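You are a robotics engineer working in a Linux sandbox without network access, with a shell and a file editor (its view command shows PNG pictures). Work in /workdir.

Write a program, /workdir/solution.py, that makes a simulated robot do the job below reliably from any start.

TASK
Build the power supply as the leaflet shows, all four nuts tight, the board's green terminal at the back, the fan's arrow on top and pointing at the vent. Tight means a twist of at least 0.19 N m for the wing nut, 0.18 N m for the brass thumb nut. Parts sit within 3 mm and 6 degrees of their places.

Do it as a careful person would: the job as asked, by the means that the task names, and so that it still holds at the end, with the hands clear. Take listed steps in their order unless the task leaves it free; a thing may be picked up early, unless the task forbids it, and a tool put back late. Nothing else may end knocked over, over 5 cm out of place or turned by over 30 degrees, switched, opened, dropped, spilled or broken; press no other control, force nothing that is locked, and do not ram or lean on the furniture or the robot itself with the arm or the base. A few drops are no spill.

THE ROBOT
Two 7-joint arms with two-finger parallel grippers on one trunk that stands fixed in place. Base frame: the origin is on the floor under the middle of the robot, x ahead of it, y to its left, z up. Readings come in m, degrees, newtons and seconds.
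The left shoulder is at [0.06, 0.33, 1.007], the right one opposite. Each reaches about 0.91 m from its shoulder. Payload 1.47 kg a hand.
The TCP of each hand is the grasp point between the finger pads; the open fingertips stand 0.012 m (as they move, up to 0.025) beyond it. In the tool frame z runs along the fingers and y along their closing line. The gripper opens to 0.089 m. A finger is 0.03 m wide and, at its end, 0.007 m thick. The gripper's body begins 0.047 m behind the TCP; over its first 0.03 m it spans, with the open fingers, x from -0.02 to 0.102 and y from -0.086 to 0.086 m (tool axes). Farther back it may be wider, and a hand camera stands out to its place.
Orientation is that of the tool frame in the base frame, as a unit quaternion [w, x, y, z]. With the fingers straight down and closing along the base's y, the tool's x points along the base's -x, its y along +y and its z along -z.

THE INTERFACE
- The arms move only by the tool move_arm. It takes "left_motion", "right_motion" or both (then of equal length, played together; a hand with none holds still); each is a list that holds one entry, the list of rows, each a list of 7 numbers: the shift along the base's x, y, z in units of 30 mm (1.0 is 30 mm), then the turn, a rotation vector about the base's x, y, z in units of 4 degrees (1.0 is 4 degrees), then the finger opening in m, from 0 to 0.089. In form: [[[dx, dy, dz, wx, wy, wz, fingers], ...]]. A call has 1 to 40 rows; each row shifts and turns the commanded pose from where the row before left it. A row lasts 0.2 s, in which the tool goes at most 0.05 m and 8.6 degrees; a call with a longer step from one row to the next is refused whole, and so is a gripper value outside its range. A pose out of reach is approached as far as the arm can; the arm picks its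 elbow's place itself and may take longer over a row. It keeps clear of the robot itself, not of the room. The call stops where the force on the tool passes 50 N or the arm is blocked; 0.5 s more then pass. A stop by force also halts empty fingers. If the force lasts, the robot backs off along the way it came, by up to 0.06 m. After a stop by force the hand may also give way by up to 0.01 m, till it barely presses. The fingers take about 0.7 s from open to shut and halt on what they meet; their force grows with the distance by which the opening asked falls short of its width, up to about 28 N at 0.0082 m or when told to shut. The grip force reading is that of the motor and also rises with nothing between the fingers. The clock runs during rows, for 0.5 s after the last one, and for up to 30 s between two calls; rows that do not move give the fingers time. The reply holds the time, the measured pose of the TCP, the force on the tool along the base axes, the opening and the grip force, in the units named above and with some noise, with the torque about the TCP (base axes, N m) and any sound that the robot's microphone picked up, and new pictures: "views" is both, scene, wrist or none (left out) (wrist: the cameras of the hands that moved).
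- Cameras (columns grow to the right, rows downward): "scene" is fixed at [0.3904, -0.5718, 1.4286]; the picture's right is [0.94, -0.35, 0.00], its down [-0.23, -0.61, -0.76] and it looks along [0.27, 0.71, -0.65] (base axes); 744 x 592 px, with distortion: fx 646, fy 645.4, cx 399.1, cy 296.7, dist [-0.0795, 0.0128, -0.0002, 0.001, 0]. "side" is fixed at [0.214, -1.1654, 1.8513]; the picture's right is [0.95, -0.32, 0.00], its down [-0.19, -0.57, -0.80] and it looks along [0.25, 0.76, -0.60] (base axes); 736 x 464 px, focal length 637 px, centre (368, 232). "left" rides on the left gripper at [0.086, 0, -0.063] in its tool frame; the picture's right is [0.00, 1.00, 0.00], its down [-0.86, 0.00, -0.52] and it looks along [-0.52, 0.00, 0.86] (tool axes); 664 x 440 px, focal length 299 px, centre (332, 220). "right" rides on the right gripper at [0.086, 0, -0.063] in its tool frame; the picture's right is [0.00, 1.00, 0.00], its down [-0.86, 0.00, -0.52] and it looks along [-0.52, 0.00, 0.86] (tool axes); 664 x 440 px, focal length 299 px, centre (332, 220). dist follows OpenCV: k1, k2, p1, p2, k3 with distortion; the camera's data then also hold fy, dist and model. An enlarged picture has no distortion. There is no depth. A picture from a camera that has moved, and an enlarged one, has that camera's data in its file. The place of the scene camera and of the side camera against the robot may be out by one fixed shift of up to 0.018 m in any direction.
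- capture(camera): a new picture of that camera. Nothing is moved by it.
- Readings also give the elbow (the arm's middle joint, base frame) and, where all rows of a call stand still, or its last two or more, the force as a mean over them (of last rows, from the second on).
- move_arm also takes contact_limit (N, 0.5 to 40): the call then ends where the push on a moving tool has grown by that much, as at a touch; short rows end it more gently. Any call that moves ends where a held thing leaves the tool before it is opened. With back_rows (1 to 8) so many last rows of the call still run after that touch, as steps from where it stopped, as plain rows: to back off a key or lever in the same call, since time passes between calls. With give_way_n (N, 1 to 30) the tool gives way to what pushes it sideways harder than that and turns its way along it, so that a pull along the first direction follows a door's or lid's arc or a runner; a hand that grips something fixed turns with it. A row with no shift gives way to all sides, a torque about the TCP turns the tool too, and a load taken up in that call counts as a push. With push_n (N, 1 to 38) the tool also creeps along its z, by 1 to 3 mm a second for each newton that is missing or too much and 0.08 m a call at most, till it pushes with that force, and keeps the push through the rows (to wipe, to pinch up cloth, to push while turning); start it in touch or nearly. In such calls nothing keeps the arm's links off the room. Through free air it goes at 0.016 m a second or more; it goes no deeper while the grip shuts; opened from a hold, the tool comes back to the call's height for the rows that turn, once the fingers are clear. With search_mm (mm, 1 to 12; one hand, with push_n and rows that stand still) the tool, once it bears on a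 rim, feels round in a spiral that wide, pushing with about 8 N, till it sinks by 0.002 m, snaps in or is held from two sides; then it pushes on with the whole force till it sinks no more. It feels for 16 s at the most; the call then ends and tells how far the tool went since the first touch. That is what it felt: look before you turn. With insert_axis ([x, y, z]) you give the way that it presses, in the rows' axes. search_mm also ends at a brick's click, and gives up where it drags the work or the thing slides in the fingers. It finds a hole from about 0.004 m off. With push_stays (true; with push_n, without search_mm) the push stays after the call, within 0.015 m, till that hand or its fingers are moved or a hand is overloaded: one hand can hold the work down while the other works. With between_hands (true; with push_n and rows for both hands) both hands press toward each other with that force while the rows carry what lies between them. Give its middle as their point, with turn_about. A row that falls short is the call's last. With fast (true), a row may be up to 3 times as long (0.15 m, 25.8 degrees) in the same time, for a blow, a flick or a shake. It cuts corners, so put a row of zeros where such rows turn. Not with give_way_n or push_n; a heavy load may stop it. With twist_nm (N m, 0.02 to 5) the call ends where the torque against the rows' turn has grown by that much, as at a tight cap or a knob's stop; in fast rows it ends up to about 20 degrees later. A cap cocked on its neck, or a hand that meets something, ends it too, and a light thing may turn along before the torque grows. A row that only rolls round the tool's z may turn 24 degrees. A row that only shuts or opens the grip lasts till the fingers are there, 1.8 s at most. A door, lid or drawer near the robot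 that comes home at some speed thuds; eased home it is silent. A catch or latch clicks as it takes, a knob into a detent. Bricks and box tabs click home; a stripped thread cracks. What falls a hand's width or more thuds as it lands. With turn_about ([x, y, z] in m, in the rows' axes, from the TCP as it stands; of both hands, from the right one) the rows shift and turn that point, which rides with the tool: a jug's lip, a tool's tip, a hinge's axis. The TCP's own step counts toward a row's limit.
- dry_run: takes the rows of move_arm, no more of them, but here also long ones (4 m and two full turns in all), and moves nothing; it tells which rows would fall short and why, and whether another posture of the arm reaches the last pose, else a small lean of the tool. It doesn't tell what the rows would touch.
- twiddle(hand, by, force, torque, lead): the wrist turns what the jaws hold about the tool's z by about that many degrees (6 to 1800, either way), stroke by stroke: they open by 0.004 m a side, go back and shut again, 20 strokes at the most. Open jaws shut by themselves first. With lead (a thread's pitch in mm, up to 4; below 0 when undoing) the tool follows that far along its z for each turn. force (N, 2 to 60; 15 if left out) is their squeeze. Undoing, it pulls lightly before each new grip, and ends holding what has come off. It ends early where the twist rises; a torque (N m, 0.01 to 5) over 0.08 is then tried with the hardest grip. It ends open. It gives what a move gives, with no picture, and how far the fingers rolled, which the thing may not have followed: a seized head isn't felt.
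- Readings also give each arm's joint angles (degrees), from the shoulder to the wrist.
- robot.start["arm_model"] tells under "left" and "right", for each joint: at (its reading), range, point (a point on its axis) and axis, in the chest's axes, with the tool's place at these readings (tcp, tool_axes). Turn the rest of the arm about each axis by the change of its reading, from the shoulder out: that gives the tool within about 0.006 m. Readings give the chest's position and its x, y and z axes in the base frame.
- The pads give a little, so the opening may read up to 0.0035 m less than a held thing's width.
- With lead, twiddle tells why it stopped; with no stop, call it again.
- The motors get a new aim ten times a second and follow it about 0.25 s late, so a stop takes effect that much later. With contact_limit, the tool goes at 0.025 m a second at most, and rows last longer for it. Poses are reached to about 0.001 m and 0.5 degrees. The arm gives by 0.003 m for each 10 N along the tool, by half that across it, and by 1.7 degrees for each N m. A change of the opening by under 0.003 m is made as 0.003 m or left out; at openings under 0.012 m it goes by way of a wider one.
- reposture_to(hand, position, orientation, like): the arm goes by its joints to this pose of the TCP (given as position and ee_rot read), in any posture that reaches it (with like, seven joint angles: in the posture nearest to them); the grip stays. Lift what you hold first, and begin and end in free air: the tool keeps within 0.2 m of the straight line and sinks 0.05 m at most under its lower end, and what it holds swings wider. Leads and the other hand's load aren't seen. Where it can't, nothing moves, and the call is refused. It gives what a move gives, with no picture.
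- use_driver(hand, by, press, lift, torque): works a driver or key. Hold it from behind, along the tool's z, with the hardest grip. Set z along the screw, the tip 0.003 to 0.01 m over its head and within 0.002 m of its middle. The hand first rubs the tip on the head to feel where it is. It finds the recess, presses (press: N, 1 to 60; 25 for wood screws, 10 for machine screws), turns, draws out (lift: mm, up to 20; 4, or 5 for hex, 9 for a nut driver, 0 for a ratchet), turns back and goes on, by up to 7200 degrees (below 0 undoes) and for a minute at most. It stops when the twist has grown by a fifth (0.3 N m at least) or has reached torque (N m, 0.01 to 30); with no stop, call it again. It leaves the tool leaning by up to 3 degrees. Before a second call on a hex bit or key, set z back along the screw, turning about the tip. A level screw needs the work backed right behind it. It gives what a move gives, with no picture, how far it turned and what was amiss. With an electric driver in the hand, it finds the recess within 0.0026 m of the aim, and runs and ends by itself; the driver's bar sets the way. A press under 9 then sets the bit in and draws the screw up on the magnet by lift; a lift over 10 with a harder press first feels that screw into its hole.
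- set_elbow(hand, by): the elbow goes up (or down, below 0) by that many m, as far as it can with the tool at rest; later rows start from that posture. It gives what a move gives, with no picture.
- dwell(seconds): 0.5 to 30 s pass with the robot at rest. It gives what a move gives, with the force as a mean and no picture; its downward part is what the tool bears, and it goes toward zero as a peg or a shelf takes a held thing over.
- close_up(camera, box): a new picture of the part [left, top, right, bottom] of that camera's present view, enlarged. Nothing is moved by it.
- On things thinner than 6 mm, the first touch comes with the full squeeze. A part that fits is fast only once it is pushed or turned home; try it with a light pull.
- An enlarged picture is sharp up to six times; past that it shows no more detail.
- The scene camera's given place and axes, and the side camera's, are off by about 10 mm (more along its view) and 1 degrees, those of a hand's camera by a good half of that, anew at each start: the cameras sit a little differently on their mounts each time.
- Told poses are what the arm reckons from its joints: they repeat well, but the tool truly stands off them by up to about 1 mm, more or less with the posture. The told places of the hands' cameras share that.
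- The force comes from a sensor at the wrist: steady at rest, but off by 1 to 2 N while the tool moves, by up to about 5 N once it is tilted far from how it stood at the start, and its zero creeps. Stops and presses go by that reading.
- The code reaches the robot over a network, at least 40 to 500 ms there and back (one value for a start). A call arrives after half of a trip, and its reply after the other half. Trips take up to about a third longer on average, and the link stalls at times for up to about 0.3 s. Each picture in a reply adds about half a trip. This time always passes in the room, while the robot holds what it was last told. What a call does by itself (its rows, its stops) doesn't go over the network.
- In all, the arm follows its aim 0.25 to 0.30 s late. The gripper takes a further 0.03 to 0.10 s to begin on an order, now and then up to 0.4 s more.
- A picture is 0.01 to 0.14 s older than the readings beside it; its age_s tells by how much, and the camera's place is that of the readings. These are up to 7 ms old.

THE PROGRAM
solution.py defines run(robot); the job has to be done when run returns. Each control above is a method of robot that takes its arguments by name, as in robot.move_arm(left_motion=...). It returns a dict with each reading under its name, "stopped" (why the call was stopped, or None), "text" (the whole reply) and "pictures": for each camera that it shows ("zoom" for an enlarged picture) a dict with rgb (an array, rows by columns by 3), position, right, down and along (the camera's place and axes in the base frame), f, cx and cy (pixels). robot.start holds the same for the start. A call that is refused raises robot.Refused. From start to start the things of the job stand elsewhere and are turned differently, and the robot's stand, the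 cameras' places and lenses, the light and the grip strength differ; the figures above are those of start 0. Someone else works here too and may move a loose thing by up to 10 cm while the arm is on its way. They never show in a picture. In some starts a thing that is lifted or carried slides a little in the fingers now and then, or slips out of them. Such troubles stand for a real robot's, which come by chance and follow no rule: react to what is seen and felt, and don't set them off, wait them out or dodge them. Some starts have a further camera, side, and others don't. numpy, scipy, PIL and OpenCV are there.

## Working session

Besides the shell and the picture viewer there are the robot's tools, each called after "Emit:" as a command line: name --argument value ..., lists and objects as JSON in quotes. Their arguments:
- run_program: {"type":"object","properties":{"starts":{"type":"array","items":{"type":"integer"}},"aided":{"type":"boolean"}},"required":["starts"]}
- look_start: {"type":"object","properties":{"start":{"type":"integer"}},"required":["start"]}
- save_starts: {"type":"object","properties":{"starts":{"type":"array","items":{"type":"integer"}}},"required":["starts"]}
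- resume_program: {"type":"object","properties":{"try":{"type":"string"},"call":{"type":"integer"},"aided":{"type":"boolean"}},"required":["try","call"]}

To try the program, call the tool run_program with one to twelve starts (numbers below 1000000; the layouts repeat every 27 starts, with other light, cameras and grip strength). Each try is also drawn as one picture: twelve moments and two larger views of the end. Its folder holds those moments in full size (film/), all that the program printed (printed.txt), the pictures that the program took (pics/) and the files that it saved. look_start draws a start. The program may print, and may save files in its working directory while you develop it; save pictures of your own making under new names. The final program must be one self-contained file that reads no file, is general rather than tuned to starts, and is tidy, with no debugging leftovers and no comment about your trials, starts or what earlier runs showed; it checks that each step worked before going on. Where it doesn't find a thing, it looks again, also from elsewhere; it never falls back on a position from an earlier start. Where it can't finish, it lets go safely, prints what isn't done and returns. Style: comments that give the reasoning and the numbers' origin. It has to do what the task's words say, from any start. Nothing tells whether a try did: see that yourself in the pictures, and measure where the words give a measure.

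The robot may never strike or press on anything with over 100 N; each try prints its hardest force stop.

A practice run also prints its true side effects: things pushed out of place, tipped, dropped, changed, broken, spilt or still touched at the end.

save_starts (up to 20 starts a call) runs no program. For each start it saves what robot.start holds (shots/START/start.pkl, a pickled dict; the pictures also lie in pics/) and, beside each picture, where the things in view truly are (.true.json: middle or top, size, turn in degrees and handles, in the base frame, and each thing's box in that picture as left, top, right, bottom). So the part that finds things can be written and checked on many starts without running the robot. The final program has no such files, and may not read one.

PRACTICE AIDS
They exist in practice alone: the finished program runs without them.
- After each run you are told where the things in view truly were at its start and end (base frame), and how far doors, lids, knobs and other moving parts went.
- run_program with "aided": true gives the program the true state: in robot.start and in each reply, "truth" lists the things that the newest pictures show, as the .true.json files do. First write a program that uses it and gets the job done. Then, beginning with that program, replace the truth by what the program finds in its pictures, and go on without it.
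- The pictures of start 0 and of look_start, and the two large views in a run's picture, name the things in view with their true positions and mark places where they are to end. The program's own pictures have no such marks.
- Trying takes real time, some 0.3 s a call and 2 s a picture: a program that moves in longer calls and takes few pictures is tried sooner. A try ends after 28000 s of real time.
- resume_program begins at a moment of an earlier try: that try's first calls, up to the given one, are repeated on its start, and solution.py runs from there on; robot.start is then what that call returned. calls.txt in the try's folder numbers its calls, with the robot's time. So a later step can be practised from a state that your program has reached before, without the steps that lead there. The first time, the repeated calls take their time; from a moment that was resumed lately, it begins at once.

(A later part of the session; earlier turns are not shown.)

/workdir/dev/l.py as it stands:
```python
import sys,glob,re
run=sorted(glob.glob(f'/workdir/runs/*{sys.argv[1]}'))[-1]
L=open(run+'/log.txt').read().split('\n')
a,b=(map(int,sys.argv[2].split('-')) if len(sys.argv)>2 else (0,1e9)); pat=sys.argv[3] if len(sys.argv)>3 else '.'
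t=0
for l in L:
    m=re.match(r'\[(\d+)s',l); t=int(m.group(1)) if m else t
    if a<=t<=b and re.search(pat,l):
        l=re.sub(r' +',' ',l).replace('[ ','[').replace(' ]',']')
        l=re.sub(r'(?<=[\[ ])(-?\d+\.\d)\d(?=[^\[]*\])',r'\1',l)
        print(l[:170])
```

```bash
cd /workdir && sed -n 205,240p src/c_vision.py; python dev/l.py 022_start289 420-560 | cut -c1-120; cat runs/022_start289/pics/000_right.json; ls runs/022_start289/pics/*true* | head -3
```

```text
        edge = view.contour(shape, pose)
        if len(edge.points) < 10:
            continue
        own = placed(pose, shape.middle)
        cells = np.clip(np.round((edge.pixels - view.project(own)[0]) / cell).astype(int) + body, 0, 2 * body)
        direction = np.round(azimuth(edge.normals) / 15).astype(int) % 12
        score = np.tensordot(np.float32(edge.weights), windows[direction, cells[:, 1], cells[:, 0]] - 0.2, 1)
        _, best, _, where = cv2.minMaxLoc(score - 1e4 * beyond)
        moved = view.on_level(pixel + (np.array(where) - scope) * cell, own[2])
        results.append((best, frame(moved - own) @ pose))
    return sorted(results, key=lambda result: -result[0])


def calibrate(views, chassis=None):
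    """Fits a camera's mount to the open fingers, which ride with it, and to the chassis, which stays."""
    mount, own = views[0].mount, [view.riding() for view in views]
    hand = Estimate(np.eye(4), 0, 0, fingers(OPEN, links=False))
    for view in own:
        view.screens = []
    sightings = [(hand, view) for view in own]
    if chassis is None:
        # The mount can be further off than an edge can be followed, so start from all round.
        trials = []
        for shift in itertools.product((-12, -4, 4, 12), (-12, -4, 4, 12), (-20, -10, 0, 10, 20)):
            mount.pose = CAMERA_MOUNT @ frame(shift)
            fit([mount], sightings, (5, 2.5, 1))
            trials.append((agreement(hand, own)[0], mount.pose))
        mount.pose = max(trials, key=lambda trial: trial[0])[1]
    else:
        sightings += [(chassis, view) for view in views]
        fit([mount, chassis, *{view.slack: 0 for view in views}], sightings, (4, 2, 1, 0.5))
    return agreement(hand, own)[0]
[421s c250 p76] grip thumb nut 0 0.73 0.73 [0.4 0.0 -0.5] [-0.0 0.1 -0.0]
[421s c250 p77] held TRUE[-0.6 1.5 -2.4] t1 y111.0
[421s c251 p77] chassis 0.38 [2.2 3.0 -0.3 0.1 -0.0 -1.0]
[430s c254 p78] lower [0.4 -0.1 2.7] [0.7 -0.2 0.8] stopped in row 11 
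[435s c259 p78] examine True thumb nut 0.81 48.82 [137.7 -134.4 -0.7] tilt 0.79 0 TRUE[-0.6 1.5 -1.5] t0 y92.0
[442s c263 p79] chassis 0.68 [1.8 1.9 1.1 0.0 -0.1 -0.3]
[442s c264 p80] seated thumb nut 0.12 [-0.0 0.0 6.3] yaw -83.32 TRUE[-176.9 -67. -26.3] t0 y92.0
[444s c266 p81] chassis 0.82 [0.3 -0.3 1.6 0.2 -0.0 0.2]
[444s c267 p81] seated thumb nut 0.07 [0.2 0.0 8.5] yaw -84.70 TRUE[-176.8 -66.8 -28.3] t0 y92.0
[447s c269 p82] chassis 0.79 [-0.2 0.6 0.1 -0.0 -0.0 -0.0]
[447s c270 p82] seated thumb nut 0.13 [0.2 -0.1 5.6] yaw -85.00 TRUE[-177.3 -67.1 -28.4] t0 y92.0
[447s c270 p83] plan thumb nut left 0.76 final True give 0 grip [23.6] [0.4] tilt 29 30 spare 154.82
[449s c272 p83] examine True thumb nut 0.80 49.93 [136.0 -136.4 -4.6] tilt 0.24 0 TRUE[-0.4 1.3 -0.6] t0 y92.0
[449s c272 p84] plan thumb nut left 0.41 final True give 0 grip [23.6] [0.4] tilt 30 30 spare 155.15
[459s c279 p84] lower [-0.4 -0.8 1.7] [-0.8 0.4 3.3] None
[461s c280 p84] take thumb nut width 23.60 24.00 force [-1.1 0.1 4.7]
[466s c283 p84] grip thumb nut 0 0.67 0.67 [0.4 0.0 -0.2] [-0.0 0.2 -0.1]
[466s c283 p85] held TRUE[-0.5 1.7 -1.3] t1 y96.0
[466s c284 p85] chassis 0.66 [0.6 1.6 -3.4 -0.0 0.1 -0.0]
[474s c290 p86] lower [0.0 0.1 2.0] [0.3 0. 2.5] None
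[481s c295 p86] start nut False (0.90 0.40 0.50 0.20 0.10)
[484s c298 p86] grip thumb nut 0 0.63 0.63 [0.2 0.0 -0.1] [-0.0 0.0 -0.0]
[484s c298 p87] held TRUE[-0.1 1.8 -2.2] t1 y96.0
[484s c299 p87] chassis 0.65 [0.1 -0.0 -0.0 0.0 0. -0.]
[489s c303 p88] lower [0.5 -0.1 2.2] [0.7 0.4 2.7] None
[496s c308 p88] start nut False (0.30 0.40 0.30 0.20 0.20)
[500s c311 p88] grip thumb nut 0 0.65 0.65 [0.1 -0.0 -0.1] [-0.0 -0.0 -0.0]
[500s c311 p89] held TRUE[-1.2 1. -2.] t1 y96.0
[500s c312 p89] chassis 0.63 [-0.1 0.2 -0.0 -0.0 -0.0 -0.0]
[506s c316 p90] lower [-0.6 -0.2 2.3] [0.4 0.3 1.] stopped in row 4 (
[515s c322 p90] start nut False (0.60 0.10 0.10 0.10 0.20)
[517s c325 p90] grip thumb nut 0 0.67 0.67 [-0.0 0.0 -0.1] [-0. -0.5 -0.0]
[517s c325 p91] held TRUE[0.1 1.7 -1.8] t2 y96.0
[517s c326 p91] chassis 0.63 [-0.0 -0.1 -0. 0.0 0. -0.0]
[523s c330 p92] lower [0.5 -0.2 2.2] [-0.1 0.6 4.3] None
[530s c335 p92] start nut False (0.10 -0.20 0.10 0.00 0.50)
[533s c338 p92] grip thumb nut 0 0.66 0.66 [-0.0 0.0 -0.0] [-0.0 -0.5 0.0]
[533s c338 p93] held TRUE[-0.7 1.6 -1.2] t2 y96.0
[533s c339 p93] chassis 0.66 [-0.1 0.2 0.3 -0.0 -0.0 0.0]
[541s c345 p94] lower [0.6 0.0 2.] [0.4 0.2 2.6] None
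[548s c350 p94] start nut False (0.10 0.20 0.10 0.00 -0.10)
[550s c353 p94] grip thumb nut 0 0.63 0.63 [-0.0 0.0 -0.1] [-0.0 -0.5 0.0]
[550s c353 p95] held TRUE[-0.6 1.6 -1.9] t2 y96.0
[550s c354 p95] chassis 0.69 [-0.2 -0.2 -0.0 -0.0 0.0 -0.0]
[556s c358 p96] lower [0.2 -0.0 2.0] [0.4 0.2 1.1] stopped in row 4 (
{"position": [0.2722, -0.1572, 1.1503], "right": [0.0008, 1.0, 0.0007], "down": [0.8561, -0.0011, 0.5167], "along": [0.5167, 0.0002, -0.8561], "f": 299.0, "cx": 332.0, "cy": 220.0, "age_s": 0.016}ls: cannot access 'runs/022_start289/pics/*true*': No such file or directory
```

```bash
cd /workdir; wc -l src/*.py; cat src/a_geometry.py src/b_models.py src/c_vision.py
```

```text
   127 src/a_geometry.py
   109 src/b_models.py
   236 src/c_vision.py
   221 src/d_arm.py
   157 src/e_kinds.py
   256 src/f_bench.py
   227 src/g_plan.py
   228 src/h_crew.py
   266 src/i_fitter.py
   159 src/j_screw.py
    25 src/k_run.py
  2011 total
"""Builds the power supply from its kit, in the order of the leaflet.

Only the hand cameras are used. Each is calibrated against its own fingers and the chassis, and the parts are found by
laying their known shapes over the pictures. For each part a planner picks an arm and a grip; a part that lies badly is
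first stood up on free mat. Over its seat the held part and the chassis are measured in the same pictures, and the part
is lowered by feel. Nuts are started, tried with a light pull, run down in strokes and tightened by the measured twist.
Every seat is looked at before the next step. The sizes of the parts were measured in pictures of the kit.
"""

import contextlib
import copy
import functools
import itertools
from types import SimpleNamespace

import cv2
import numpy as np
from numpy.linalg import inv, norm
from scipy.linalg import block_diag
from scipy.spatial import ConvexHull
from scipy.spatial.transform import Rotation

# ---------------------------------------------------------------------------
# Geometry. Millimetres and degrees throughout; a pose is a 4 x 4 matrix.
# ---------------------------------------------------------------------------

X, Y, Z = np.eye(3)


def frame(shift=(0, 0, 0), turn=(0, 0, 0)):
    """The pose with this origin, turned by this rotation vector."""
    pose = np.eye(4)
    pose[:3, :3] = cv2.Rodrigues(np.radians(np.array(turn, float)))[0]
    pose[:3, 3] = shift
    return pose


def turn_of(pose):
    """The rotation vector of a pose, or of each in a stack."""
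    return Rotation.from_matrix(pose[..., :3, :3]).as_rotvec(degrees=True)


def placed(pose, points):
    return np.asarray(points) @ pose[:3, :3].T + pose[:3, 3]


def turned_about(point, turn):
    """The motion that turns space about a point."""
    return frame(point, turn) @ frame(-np.asarray(point))


def angle_between(a, b):
    return np.degrees(np.arctan2(norm(np.cross(a, b), axis=-1), np.sum(a * b, axis=-1)))


def azimuth(vector):
    return np.degrees(np.arctan2(vector[..., 1], vector[..., 0]))


def wrapped(angle, period=360):
    return (angle + period / 2) % period - period / 2


def ring(radius, z, centre=(0, 0), corners=36):
    a = np.arange(corners) * 2 * np.pi / corners
    return np.c_[centre[0] + radius * np.cos(a), centre[1] + radius * np.sin(a), np.full(corners, z)]


def lathe(profile, centre=(0, 0), corners=36):
    """Corners of a solid of revolution with this (radius, height) profile."""
    return np.vstack([ring(r, z, centre, corners) for r, z in profile])


def box(xs, ys, zs):
    return np.array(list(itertools.product(xs, ys, zs)), float)


class Shape:
    """Convex solids, black or not, and outlines (holes, prints) drawn on them, as points along their edges."""

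    def __init__(self, solids=(), black=(), outlines=(), step=1.5):
        self.solids = [*solids, *black]
        self.black = np.arange(len(self.solids)) >= len(solids)
        planes, edges = [], []
        for corners, is_black in zip(self.solids, self.black):
            hull = ConvexHull(corners)
            normals = hull.equations[:, :3]
            planes.append(np.unique(hull.equations.round(4), axis=0))
            for i, k in np.ndindex(hull.neighbors.shape):
                j, triangle = hull.neighbors[i, k], corners[hull.simplices[i]]
                if j > i and normals[i] @ normals[j] < 0.9999:
                    # Facets that only stand in for a round surface meet at under 35 degrees.
                    crease = not is_black and normals[i] @ normals[j] < np.cos(np.radians(35))
                    edges.append((triangle[k - 1], triangle[k - 2], normals[i], normals[j], crease, is_black))
        for corners, normal in outlines:
            sides = zip(corners, np.roll(corners, 1, axis=0), np.broadcast_to(normal, corners.shape))
            edges += [(a, b, facing, facing, True, False) for a, b, facing in sides]
        start, end, *traits = map(np.array, zip(*edges))
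        counts = np.ceil(norm(end - start, axis=1) / step).astype(int)
        edge = np.repeat(np.arange(len(edges)), counts)
        self.strides = ((end - start) / counts[:, None])[edge]
        self.points = start[edge] + self.strides * np.concatenate([np.arange(n) + 0.5 for n in counts])[:, None]
        self.left, self.right, self.crease, self.on_black = (trait[edge] for trait in traits)
        self.planes = np.vstack(planes)
        self.first_plane = np.cumsum([0] + [len(p) for p in planes[:-1]])
        self.middle = (self.points.min(0) + self.points.max(0)) / 2
        self.radius = norm(self.points - self.middle, axis=1).max()

    def crossings(self, points, eye, grow):
        """Where the line from each point (0) to the eye (1) enters and leaves each solid, grown by a margin."""
        normals, offsets = self.planes[:, :3], self.planes[:, 3] - grow
        here = points @ normals.T + offsets
        fall = here - (normals @ eye + offsets) + 1e-9
        crossing = here / fall
        return (np.maximum.reduceat(np.where(fall > 0, crossing, -np.inf), self.first_plane, axis=1),
                np.minimum.reduceat(np.where(fall < 0, crossing, 1), self.first_plane, axis=1))

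    def contour(self, eye):
        """Indices of the points that show as an edge from there, and which of them are on a solid's outline."""
        rays = eye - self.points
        left, right = (rays * self.left).sum(1) > 0, (rays * self.right).sum(1) > 0
        index = np.flatnonzero((left != right) | (left & self.crease))
        enters, leaves = self.crossings(self.points[index], eye, -0.25)
        # Black in front of black makes no edge either.
        lost = (enters < leaves) & ((leaves > 0) | self.on_black[index, None] & self.black)
        index = index[~lost.any(axis=1)]
        return index, (left != right)[index]


# ---------------------------------------------------------------------------
# Shapes. Their sizes come from fitting them to enlarged pictures of the kit.
# ---------------------------------------------------------------------------

TABLE_Z, MAT_Z, FLOOR_Z = 740, 752, 760
OPEN = 89

# Chassis frame: origin in the middle of its floor, x toward the vent, y to the back.
BOLTS = [(-100, 0, 44), (-22, 0, 44)]
THREADED_STUDS = [(84, 46, 23.2), (32, -46, 23.2)]
PLAIN_STUDS = [(32, 46, 20.8), (84, -46, 20.8)]


def chassis_shape():
    walls = [box((-145, -142), (-78, 78), (0, 26)), box((142, 145), (-77, 77), (0, 63.3)),
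             box((-145, 145), (-80, -77), (0, 12.6)), box((-145, 145), (77, 80), (0, 26.3))]
    for side in (-1, 1):
        # The fan's guides: a cheek and a lip, each with a lead-in at the top.
        cheek = [box((114, 143), (side * 34.9, side * inner), (z,)) for inner, z in ((31, 0), (31, 31.5), (33, 35.4))]
        lip = [box((114, inner), (side * 34.9, side * 24), (z,)) for inner, z in ((117, 0), (117, 31.5), (115, 35.4))]
        walls += [np.vstack(cheek), np.vstack(lip)]
    studs = [lathe([(3, 0), (3, top - 1.4), (1.9, top)], (x, y), 16)
             for x, y, top in BOLTS + THREADED_STUDS + PLAIN_STUDS]
    return Shape(studs, walls, step=3)


def holes(radius, height):
    return [(ring(radius, 0, corners=20), -Z), (ring(radius, height, corners=20), Z)]


def washer_shape(radius, height, hole):
    return Shape([lathe([(radius, 0), (radius, height)], corners=24 + 12 * int(radius / 12))],
                 outlines=holes(hole, height), step=radius / 7)


def thumb_nut_shape():
    collar, head = lathe([(7.5, 0), (7.5, 4.5)], corners=24), lathe([(11.9, 4), (11.9, 14)])
    return Shape([collar, head], outlines=holes(3.3, 14))


def wing_nut_shape():
    outline = [(5.2, 1.4), (11.9, 5.2), (17.8, 12.1), (16.9, 17.8), (11, 17.8), (5.2, 7.7)]
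    wings = [np.array([(x, side * y, z) for y, z in outline for x in (-1.5, 1.5)]) for side in (-1, 1)]
    return Shape([lathe([(7.05, 0), (7.05, 8.1)], corners=24), *wings], outlines=holes(3.3, 8.1), step=1)


def transformer_shape():
    shoulder = [(23.7 + 6.3 * np.sin(a), 7.9 - 7.9 * np.cos(a)) for a in np.radians([0, 30, 60, 90])]
    body = lathe(shoulder + [(r, 32.2 - z) for r, z in shoulder], corners=48)
    tape = [(ring(30.4, z), ring(1, 0)) for z in (10.2, 22.3)]
    return Shape([body], outlines=holes(3.7, 32.2) + holes(12, 32.2) + tape, step=4)


def board_shape():
    # Of the 2 mm plate only the top face shows edges.
    plate, terminal = box((-35.1, 35.1), (-55.1, 55.1), (1.8, 2)), box((-23, -9), (25, 35), (2, 14))
    cans = [lathe([(10.8, 2), (10.8, 31.5)], (0, y), 24) for y in (-12, 12)]
    marks = [(ring(3.5, 2, (x, y), 20), Z) for x in (-26, 26) for y in (-46, 46)]
    marks += [(ring(8, 31.5, (0, y), 24), Z) for y in (-12, 12)]
    return Shape([plate, terminal], cans + [box((9, 25), (-36, -24), (2, 9))], marks, step=3)


def fan_shape():
    arrow = [(8, 0), (0.8, 8.4), (0.8, 3.2), (-7.3, 3.2), (-7.3, -3.2), (0.8, -3.2), (0.8, -8.4)]
    label = np.roll(ring(11.5, 10, (0, 30)), 1, axis=1)
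    return Shape(black=[box((-10, 10), (-30, 30), (0, 60))],
                 outlines=[(np.c_[arrow, np.full(7, 60)], Z), (label, X)], step=2)


CHASSIS = chassis_shape()
MAT = box((-400, 400), (-200, 110), (MAT_Z - FLOOR_Z,))
TRAY = box((-145, 145), (-80, 80), (0,))
# The leaflet is an A3 sheet that leans back by 30 degrees; its origin is the middle of its foot.
LEAFLET = Shape([placed(frame(turn=(-30, 0, 0)), box((-210, 210), (0, 1), (0, 297)))], step=6)


def fingertip(opening):
    """How far the tips stand beyond the TCP: they swing on 55 mm links, from 12 mm open to 25 mm shut."""
    return np.sqrt(55 ** 2 - (opening / 2 - 9) ** 2) - 30.4


@functools.cache
def fingers(opening, links=True):
    """Both fingers in the tool frame."""
    half, tip = opening / 2, fingertip(opening)

    def slab(half_width, ys, end, corner):
        return np.vstack([box((-half_width + inset, half_width - inset), ys, (end - back,))
                          for inset, back in ((corner, 0), (0.3 * corner, 0.3 * corner), (0, corner), (0, 40))])

    solids = []
    for side in (-1, 1):
        inner = side * half
        solids += [slab(14.5, (inner, inner + side * 2.3), tip - 0.85, 2.1),  # rubber pad
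                   slab(15.8, (inner + side * 1.8, inner + side * 7), tip, 2.7),  # steel plate
                   box((-7.8, 7.8), (inner + side * 4, inner + side * 14), (tip - 10.8, tip - 44))]  # rib
        if links:
            knuckle = side * (60 + 0.6 * half), -47 - 0.0005 * half ** 2.83
            solids.append(np.vstack([box((-14, 14), (inner + side * 2, inner + side * 18), (tip - 40, tip - 52)),
                                     box((-14, 14), (knuckle[0] - side * 30, knuckle[0]), (knuckle[1],))]))
    return Shape(black=solids, step=3)


HAND = Shape([np.vstack([box((-27, 27), (-53, 53), (-47,)), box((-38, 38), (-53, 53), (-150,))]),  # body
              box((27, 113), (-16, 16), (-58, -110)),  # camera on its stalk
              box((-59, -27), (-18, 18), (-82, -150)),  # connector
              lathe([(52, -150), (52, -300)], corners=12)], step=12)  # wrist


# ---------------------------------------------------------------------------
# Vision: shapes are laid over the pictures and moved until their edges agree.
# ---------------------------------------------------------------------------

# The hand camera in its tool frame, from the robot's description.
CAMERA_MOUNT = np.array([[0, -0.8562, -0.5166, 86], [1, 0, 0, 0], [0, -0.5166, 0.8562, -63], [0, 0, 0, 1]])


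class Estimate:
    """A pose to be fitted, with the spread (mm, degrees; along the outer axes) of what is known beforehand."""

    def __init__(self, pose, shift, turn, shape=None):
        self.pose, self.prior, self.shape = pose.copy(), pose.copy(), shape
        self.spread = np.r_[np.broadcast_to(shift, 3), np.broadcast_to(turn, 3)]

    def stiffness(self):
        weighted = np.kron(np.eye(2), self.pose[:3, :3]) / self.spread[:, None]
        return weighted.T @ weighted


class View:
    """A hand camera's picture. The camera stands at tool @ slack @ mount."""

    def __init__(self, picture, tool, slack, mount, screens):
        self.rgb, self.f = picture['rgb'], picture['f']
        # Pixel centres lie half a pixel inside the picture's edges.
        self.centre = np.array([picture['cx'], picture['cy']]) - 0.5
        self.size = np.array(self.rgb.shape[1::-1])
        self.tool, self.slack, self.mount, self.screens = tool, slack, mount, screens
        # Brass on wood differs in colour more than in shade, and dim pictures have weak edges: boost both.
        grey = self.rgb.mean(-1, keepdims=True, dtype=np.float32)
        self.vivid = (grey + 1.8 * (self.rgb - grey)) * np.float32(np.clip(110 / (np.median(grey) + 1), 1, 2))
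        self.levels = {}

    @property
    def camera(self):
        return self.tool @ self.slack.pose @ self.mount.pose

    def project(self, points):
        local = placed(inv(self.camera), points)
        depth = np.maximum(local[..., 2], 1)
        return self.centre + self.f * local[..., :2] / depth[..., None], depth

    def on_level(self, pixels, z):
        """Where the rays through these pixels meet the level plane at that height."""
        camera = self.camera
        rays = (np.asarray(pixels) - self.centre) / self.f @ camera[:3, :2].T + camera[:3, 2]
        return camera[:3, 3] + rays * (z - camera[2, 3]) / rays[..., 2:]

    def inside(self, pixels, margin=3):
        return ((pixels > margin) & (pixels < self.size - 1 - margin)).all(axis=-1)

    def blurred(self, stride):
        octave = int(np.log2(max(stride, 1)) + 0.5)
        if octave not in self.levels:
            self.levels[octave] = cv2.GaussianBlur(self.vivid, (0, 0), 0.7 * 2 ** octave)
        return self.levels[octave]

    def riding(self):
        """The same view in the tool frame, for things that move with the hand."""
        view = copy.copy(self)
        view.tool, view.slack, view.screens = np.eye(4), Estimate(np.eye(4), 0, 0), [(self.screens[0][0], np.eye(4))]
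        return view

    def shows(self, points, shape, pose):
        """Which of these points of a shape are in the picture and not behind anything else."""
        world, eye = placed(pose, points), self.camera[:3, 3]
        pixels, depth = self.project(world)
        keep = self.inside(pixels) & (depth > 20)
        for screen, screen_pose in self.screens:
            if screen is not shape or norm(screen_pose[:3, 3] - pose[:3, 3]) > shape.radius:
                into = inv(screen_pose)
                enters, leaves = screen.crossings(placed(into, world[keep]), placed(into, eye), 0.7)
                keep[keep] = ~(np.maximum(enters, 0) < leaves).any(axis=1)
        return keep

    def colours(self, points, shape, pose):
        """The vivid colours of those of a shape's points that are in sight, raised so that black has no hue."""
        pixels = self.project(placed(pose, points[self.shows(points, shape, pose)]))[0].round().astype(int)
        return self.vivid[pixels[:, 1], pixels[:, 0]] + 10

    def contour(self, shape, pose):
        """The shape's edge points that are in sight, with what is needed to compare them with the picture."""
        index, outline = shape.contour(placed(inv(pose), self.camera[:3, 3]))
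        keep = self.shows(shape.points[index], shape, pose)
        index, outline = index[keep], outline[keep]
        world = placed(pose, shape.points[index])
        pixels, depth = self.project(world)
        along = self.project(world + shape.strides[index] @ pose[:3, :3].T)[0] - pixels
        outward = self.project(world + (shape.left + shape.right)[index] @ pose[:3, :3].T)[0] - pixels
        length = norm(along, axis=1) + 1e-9
        normals = along[:, ::-1] * (1, -1) / length[:, None]
        normals[(normals * outward).sum(1) < 0] *= -1
        # An edge between two faces of one colour may not show, so it counts less than the outline.
        return SimpleNamespace(points=shape.points[index], pixels=pixels, normals=normals, scale=depth / self.f,
                               black=shape.on_black[index], weights=length * depth / self.f * (0.5 + 0.5 * outline))

    def match(self, body, reach):
        """Pairs each edge point of the body with the likeliest edge within reach (mm) along its normal."""
        edge = self.contour(body.shape, body.pose)
        count = len(edge.points)
        if count < 5:
            return None
        edge.reach = max(reach / np.median(edge.scale), 1.5)
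        stride = max(1.0, edge.reach / 6)
        half = int(np.ceil(edge.reach / stride)) + 2
        steps = np.arange(-half, half + 1) * stride
        across = edge.normals[:, None, None] * steps[:, None]
        along = (edge.normals[:, ::-1] * (1, -1))[:, None, None] * (np.arange(-1, 2) * stride)[:, None, None]
        grid = (edge.pixels[:, None, None] + across + along).astype(np.float32).reshape(count, -1, 2)
        patch = cv2.remap(self.blurred(stride), grid, None, cv2.INTER_LINEAR, borderMode=cv2.BORDER_REPLICATE)
        patch = patch.reshape(count, 3, -1, 3)
        change = (patch[:, :, 2:] - patch[:, :, :-2]).mean(1)
        rise = norm(change, axis=-1) * ((change.sum(-1) > 0) | ~edge.black[:, None])
        drift = norm(patch[:, 2, 2:-2] - patch[:, 0, 2:-2], axis=-1)
        before, peak, after = rise[:, :-2], rise[:, 1:-1], rise[:, 2:]
        # Grain gives steps of a few grey levels; a true edge is stronger and runs along the model's.
        clarity = np.clip((peak - 1.5 * drift - 4) / 12, 0, 1) * (peak >= before) * (peak >= after)
        merit = clarity * peak ** 0.4 * np.exp(-(steps[2:-2] / edge.reach) ** 2)
        best = np.arange(count), merit.argmax(axis=1)
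        between = (before - after)[best] / np.minimum(2 * (before + after - 2 * peak)[best], -1e-3)
        edge.offsets = steps[2:-2][best[1]] + np.clip(between, -0.5, 0.5) * stride
        edge.found = edge.pixels + edge.normals * edge.offsets[:, None]
        edge.clarity = clarity[best]
        edge.confirmed = edge.clarity * np.exp(-(edge.offsets / edge.reach) ** 2)
        return edge


def fit(unknowns, sightings, reaches=(3, 1.5, 0.8, 0.4)):
    """Moves the unknown estimates till the edges of each (body, view) agree: robust Gauss-Newton."""
    for reach in reaches:
        matches = [(body, view, match) for body, view in sightings if (match := view.match(body, reach))]
        for _ in range(3):
            stiffness = block_diag(*(e.stiffness() for e in unknowns))
            strays = [inv(e.pose) @ e.prior for e in unknowns]
            pull = stiffness @ np.concatenate([np.r_[s[:3, 3], turn_of(s)] for s in strays])
            for body, view, match in matches:
                world = placed(body.pose, match.points)
                pixels, depth = view.project(world)
                normals = match.normals
                misses = ((match.found - pixels) * normals).sum(1)
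                # The direction in space, per pixel, in which each point must move to cross its edge.
                slopes = np.c_[normals, -((pixels - view.centre) * normals).sum(1) / view.f]
                slopes = slopes @ view.camera[:3, :3].T * (view.f / depth)[:, None]
                frames = {body: (body.pose, 1), view.mount: (view.camera, -1),
                          view.slack: (view.tool @ view.slack.pose, -1)}
                jacobian = np.zeros((len(world), len(unknowns), 6))
                for i, unknown in enumerate(unknowns):
                    if unknown in frames:
                        pose, sign = frames[unknown]
                        twists = np.radians(np.cross(world - pose[:3, 3], slopes))
                        jacobian[:, i] = sign * np.c_[slopes @ pose[:3, :3], twists @ pose[:3, :3]]
                jacobian = jacobian.reshape(len(world), -1)
                # Edges are good to 0.4 px and the model to 0.15 mm; errors stay alike over some 5 mm of edge.
                variance = 0.4 ** 2 + (0.15 / match.scale) ** 2
                weights = match.clarity * match.weights / 5 / variance
                weights = weights / (1 + (3 * misses / match.reach) ** 2)
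                stiffness += jacobian.T @ (jacobian * weights[:, None])
                pull += jacobian.T @ (misses * weights)
            for unknown, step in zip(unknowns, np.linalg.solve(stiffness, pull).reshape(-1, 6)):
                unknown.pose = unknown.pose @ frame(step[:3], step[3:])


def agreement(body, views):
    """The share of the body's edges in sight that the pictures confirm, and the length in sight (mm)."""
    confirmed = total = 0.0
    for view in views:
        if match := view.match(body, 0.6):
            confirmed += match.weights @ match.confirmed
            total += match.weights.sum()
    return confirmed / (total + 1e-6), total


def weakest_agreement(body, view):
    """The least share confirmed among the edges that run any one way; lines on the bench confirm only one way."""
    match = view.match(body, 0.6)
    weights = match.weights * (ring(1, 0)[:, :2] @ match.normals.T) ** 2
    return (weights @ match.confirmed / (weights.sum(1) + 1e-6)).min()


def slide(shape, poses, view, span):
    """Slides each pose level by up to span, to where the picture's edges run most like its own; best first."""
    middle = placed(poses[0], shape.middle)
    pixel, depth = view.project(middle)
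    # Coarse cells forgive the few degrees between one trial pose and the next.
    cell = max(1.0, min(shape.radius / 12, 4) * view.f / depth)
    scope, body = (int(1.3 * size * view.f / depth / cell) + 2 for size in (span, shape.radius))
    half = scope + body
    warp = np.c_[np.eye(2) * cell, pixel - half * cell]
    small = cv2.warpAffine(view.blurred(cell), warp, (2 * half + 1,) * 2, borderMode=cv2.BORDER_REPLICATE,
                           flags=cv2.INTER_LINEAR | cv2.WARP_INVERSE_MAP)
    # Squaring a gradient drops its sign, so that the three colours can be summed.
    field = (((cv2.Sobel(small, -1, 1, 0) + 1j * cv2.Sobel(small, -1, 0, 1)) / 4) ** 2).sum(-1)
    strength = np.sqrt(abs(field))
    # An edge counts where it is clear, and little beside a stronger one.
    strength = np.clip((strength - 4) / 14, 0, 1) * (strength / cv2.dilate(strength + 1e-6, np.ones((3, 3))))
    directions = np.arange(12)[:, None, None] * np.pi / 6
    responses = strength * np.maximum(np.cos(np.angle(field) - directions), 0) ** 2
    windows = np.lib.stride_tricks.sliding_window_view(np.float32(responses), (2 * scope + 1,) * 2, axis=(1, 2))
    beyond = norm(np.mgrid[-scope:scope + 1, -scope:scope + 1], axis=0) > scope
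    results = []
    for pose in poses:
        edge = view.contour(shape, pose)
        if len(edge.points) < 10:
            continue
        own = placed(pose, shape.middle)
        cells = np.clip(np.round((edge.pixels - view.project(own)[0]) / cell).astype(int) + body, 0, 2 * body)
        direction = np.round(azimuth(edge.normals) / 15).astype(int) % 12
        score = np.tensordot(np.float32(edge.weights), windows[direction, cells[:, 1], cells[:, 0]] - 0.2, 1)
        _, best, _, where = cv2.minMaxLoc(score - 1e4 * beyond)
        moved = view.on_level(pixel + (np.array(where) - scope) * cell, own[2])
        results.append((best, frame(moved - own) @ pose))
    return sorted(results, key=lambda result: -result[0])


def calibrate(views, chassis=None):
    """Fits a camera's mount to the open fingers, which ride with it, and to the chassis, which stays."""
    mount, own = views[0].mount, [view.riding() for view in views]
    hand = Estimate(np.eye(4), 0, 0, fingers(OPEN, links=False))
    for view in own:
        view.screens = []
    sightings = [(hand, view) for view in own]
    if chassis is None:
        # The mount can be further off than an edge can be followed, so start from all round.
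        trials = []
        for shift in itertools.product((-12, -4, 4, 12), (-12, -4, 4, 12), (-20, -10, 0, 10, 20)):
            mount.pose = CAMERA_MOUNT @ frame(shift)
            fit([mount], sightings, (5, 2.5, 1))
            trials.append((agreement(hand, own)[0], mount.pose))
        mount.pose = max(trials, key=lambda trial: trial[0])[1]
    else:
        sightings += [(chassis, view) for view in views]
        fit([mount, chassis, *{view.slack: 0 for view in views}], sightings, (4, 2, 1, 0.5))
    return agreement(hand, own)[0]
```

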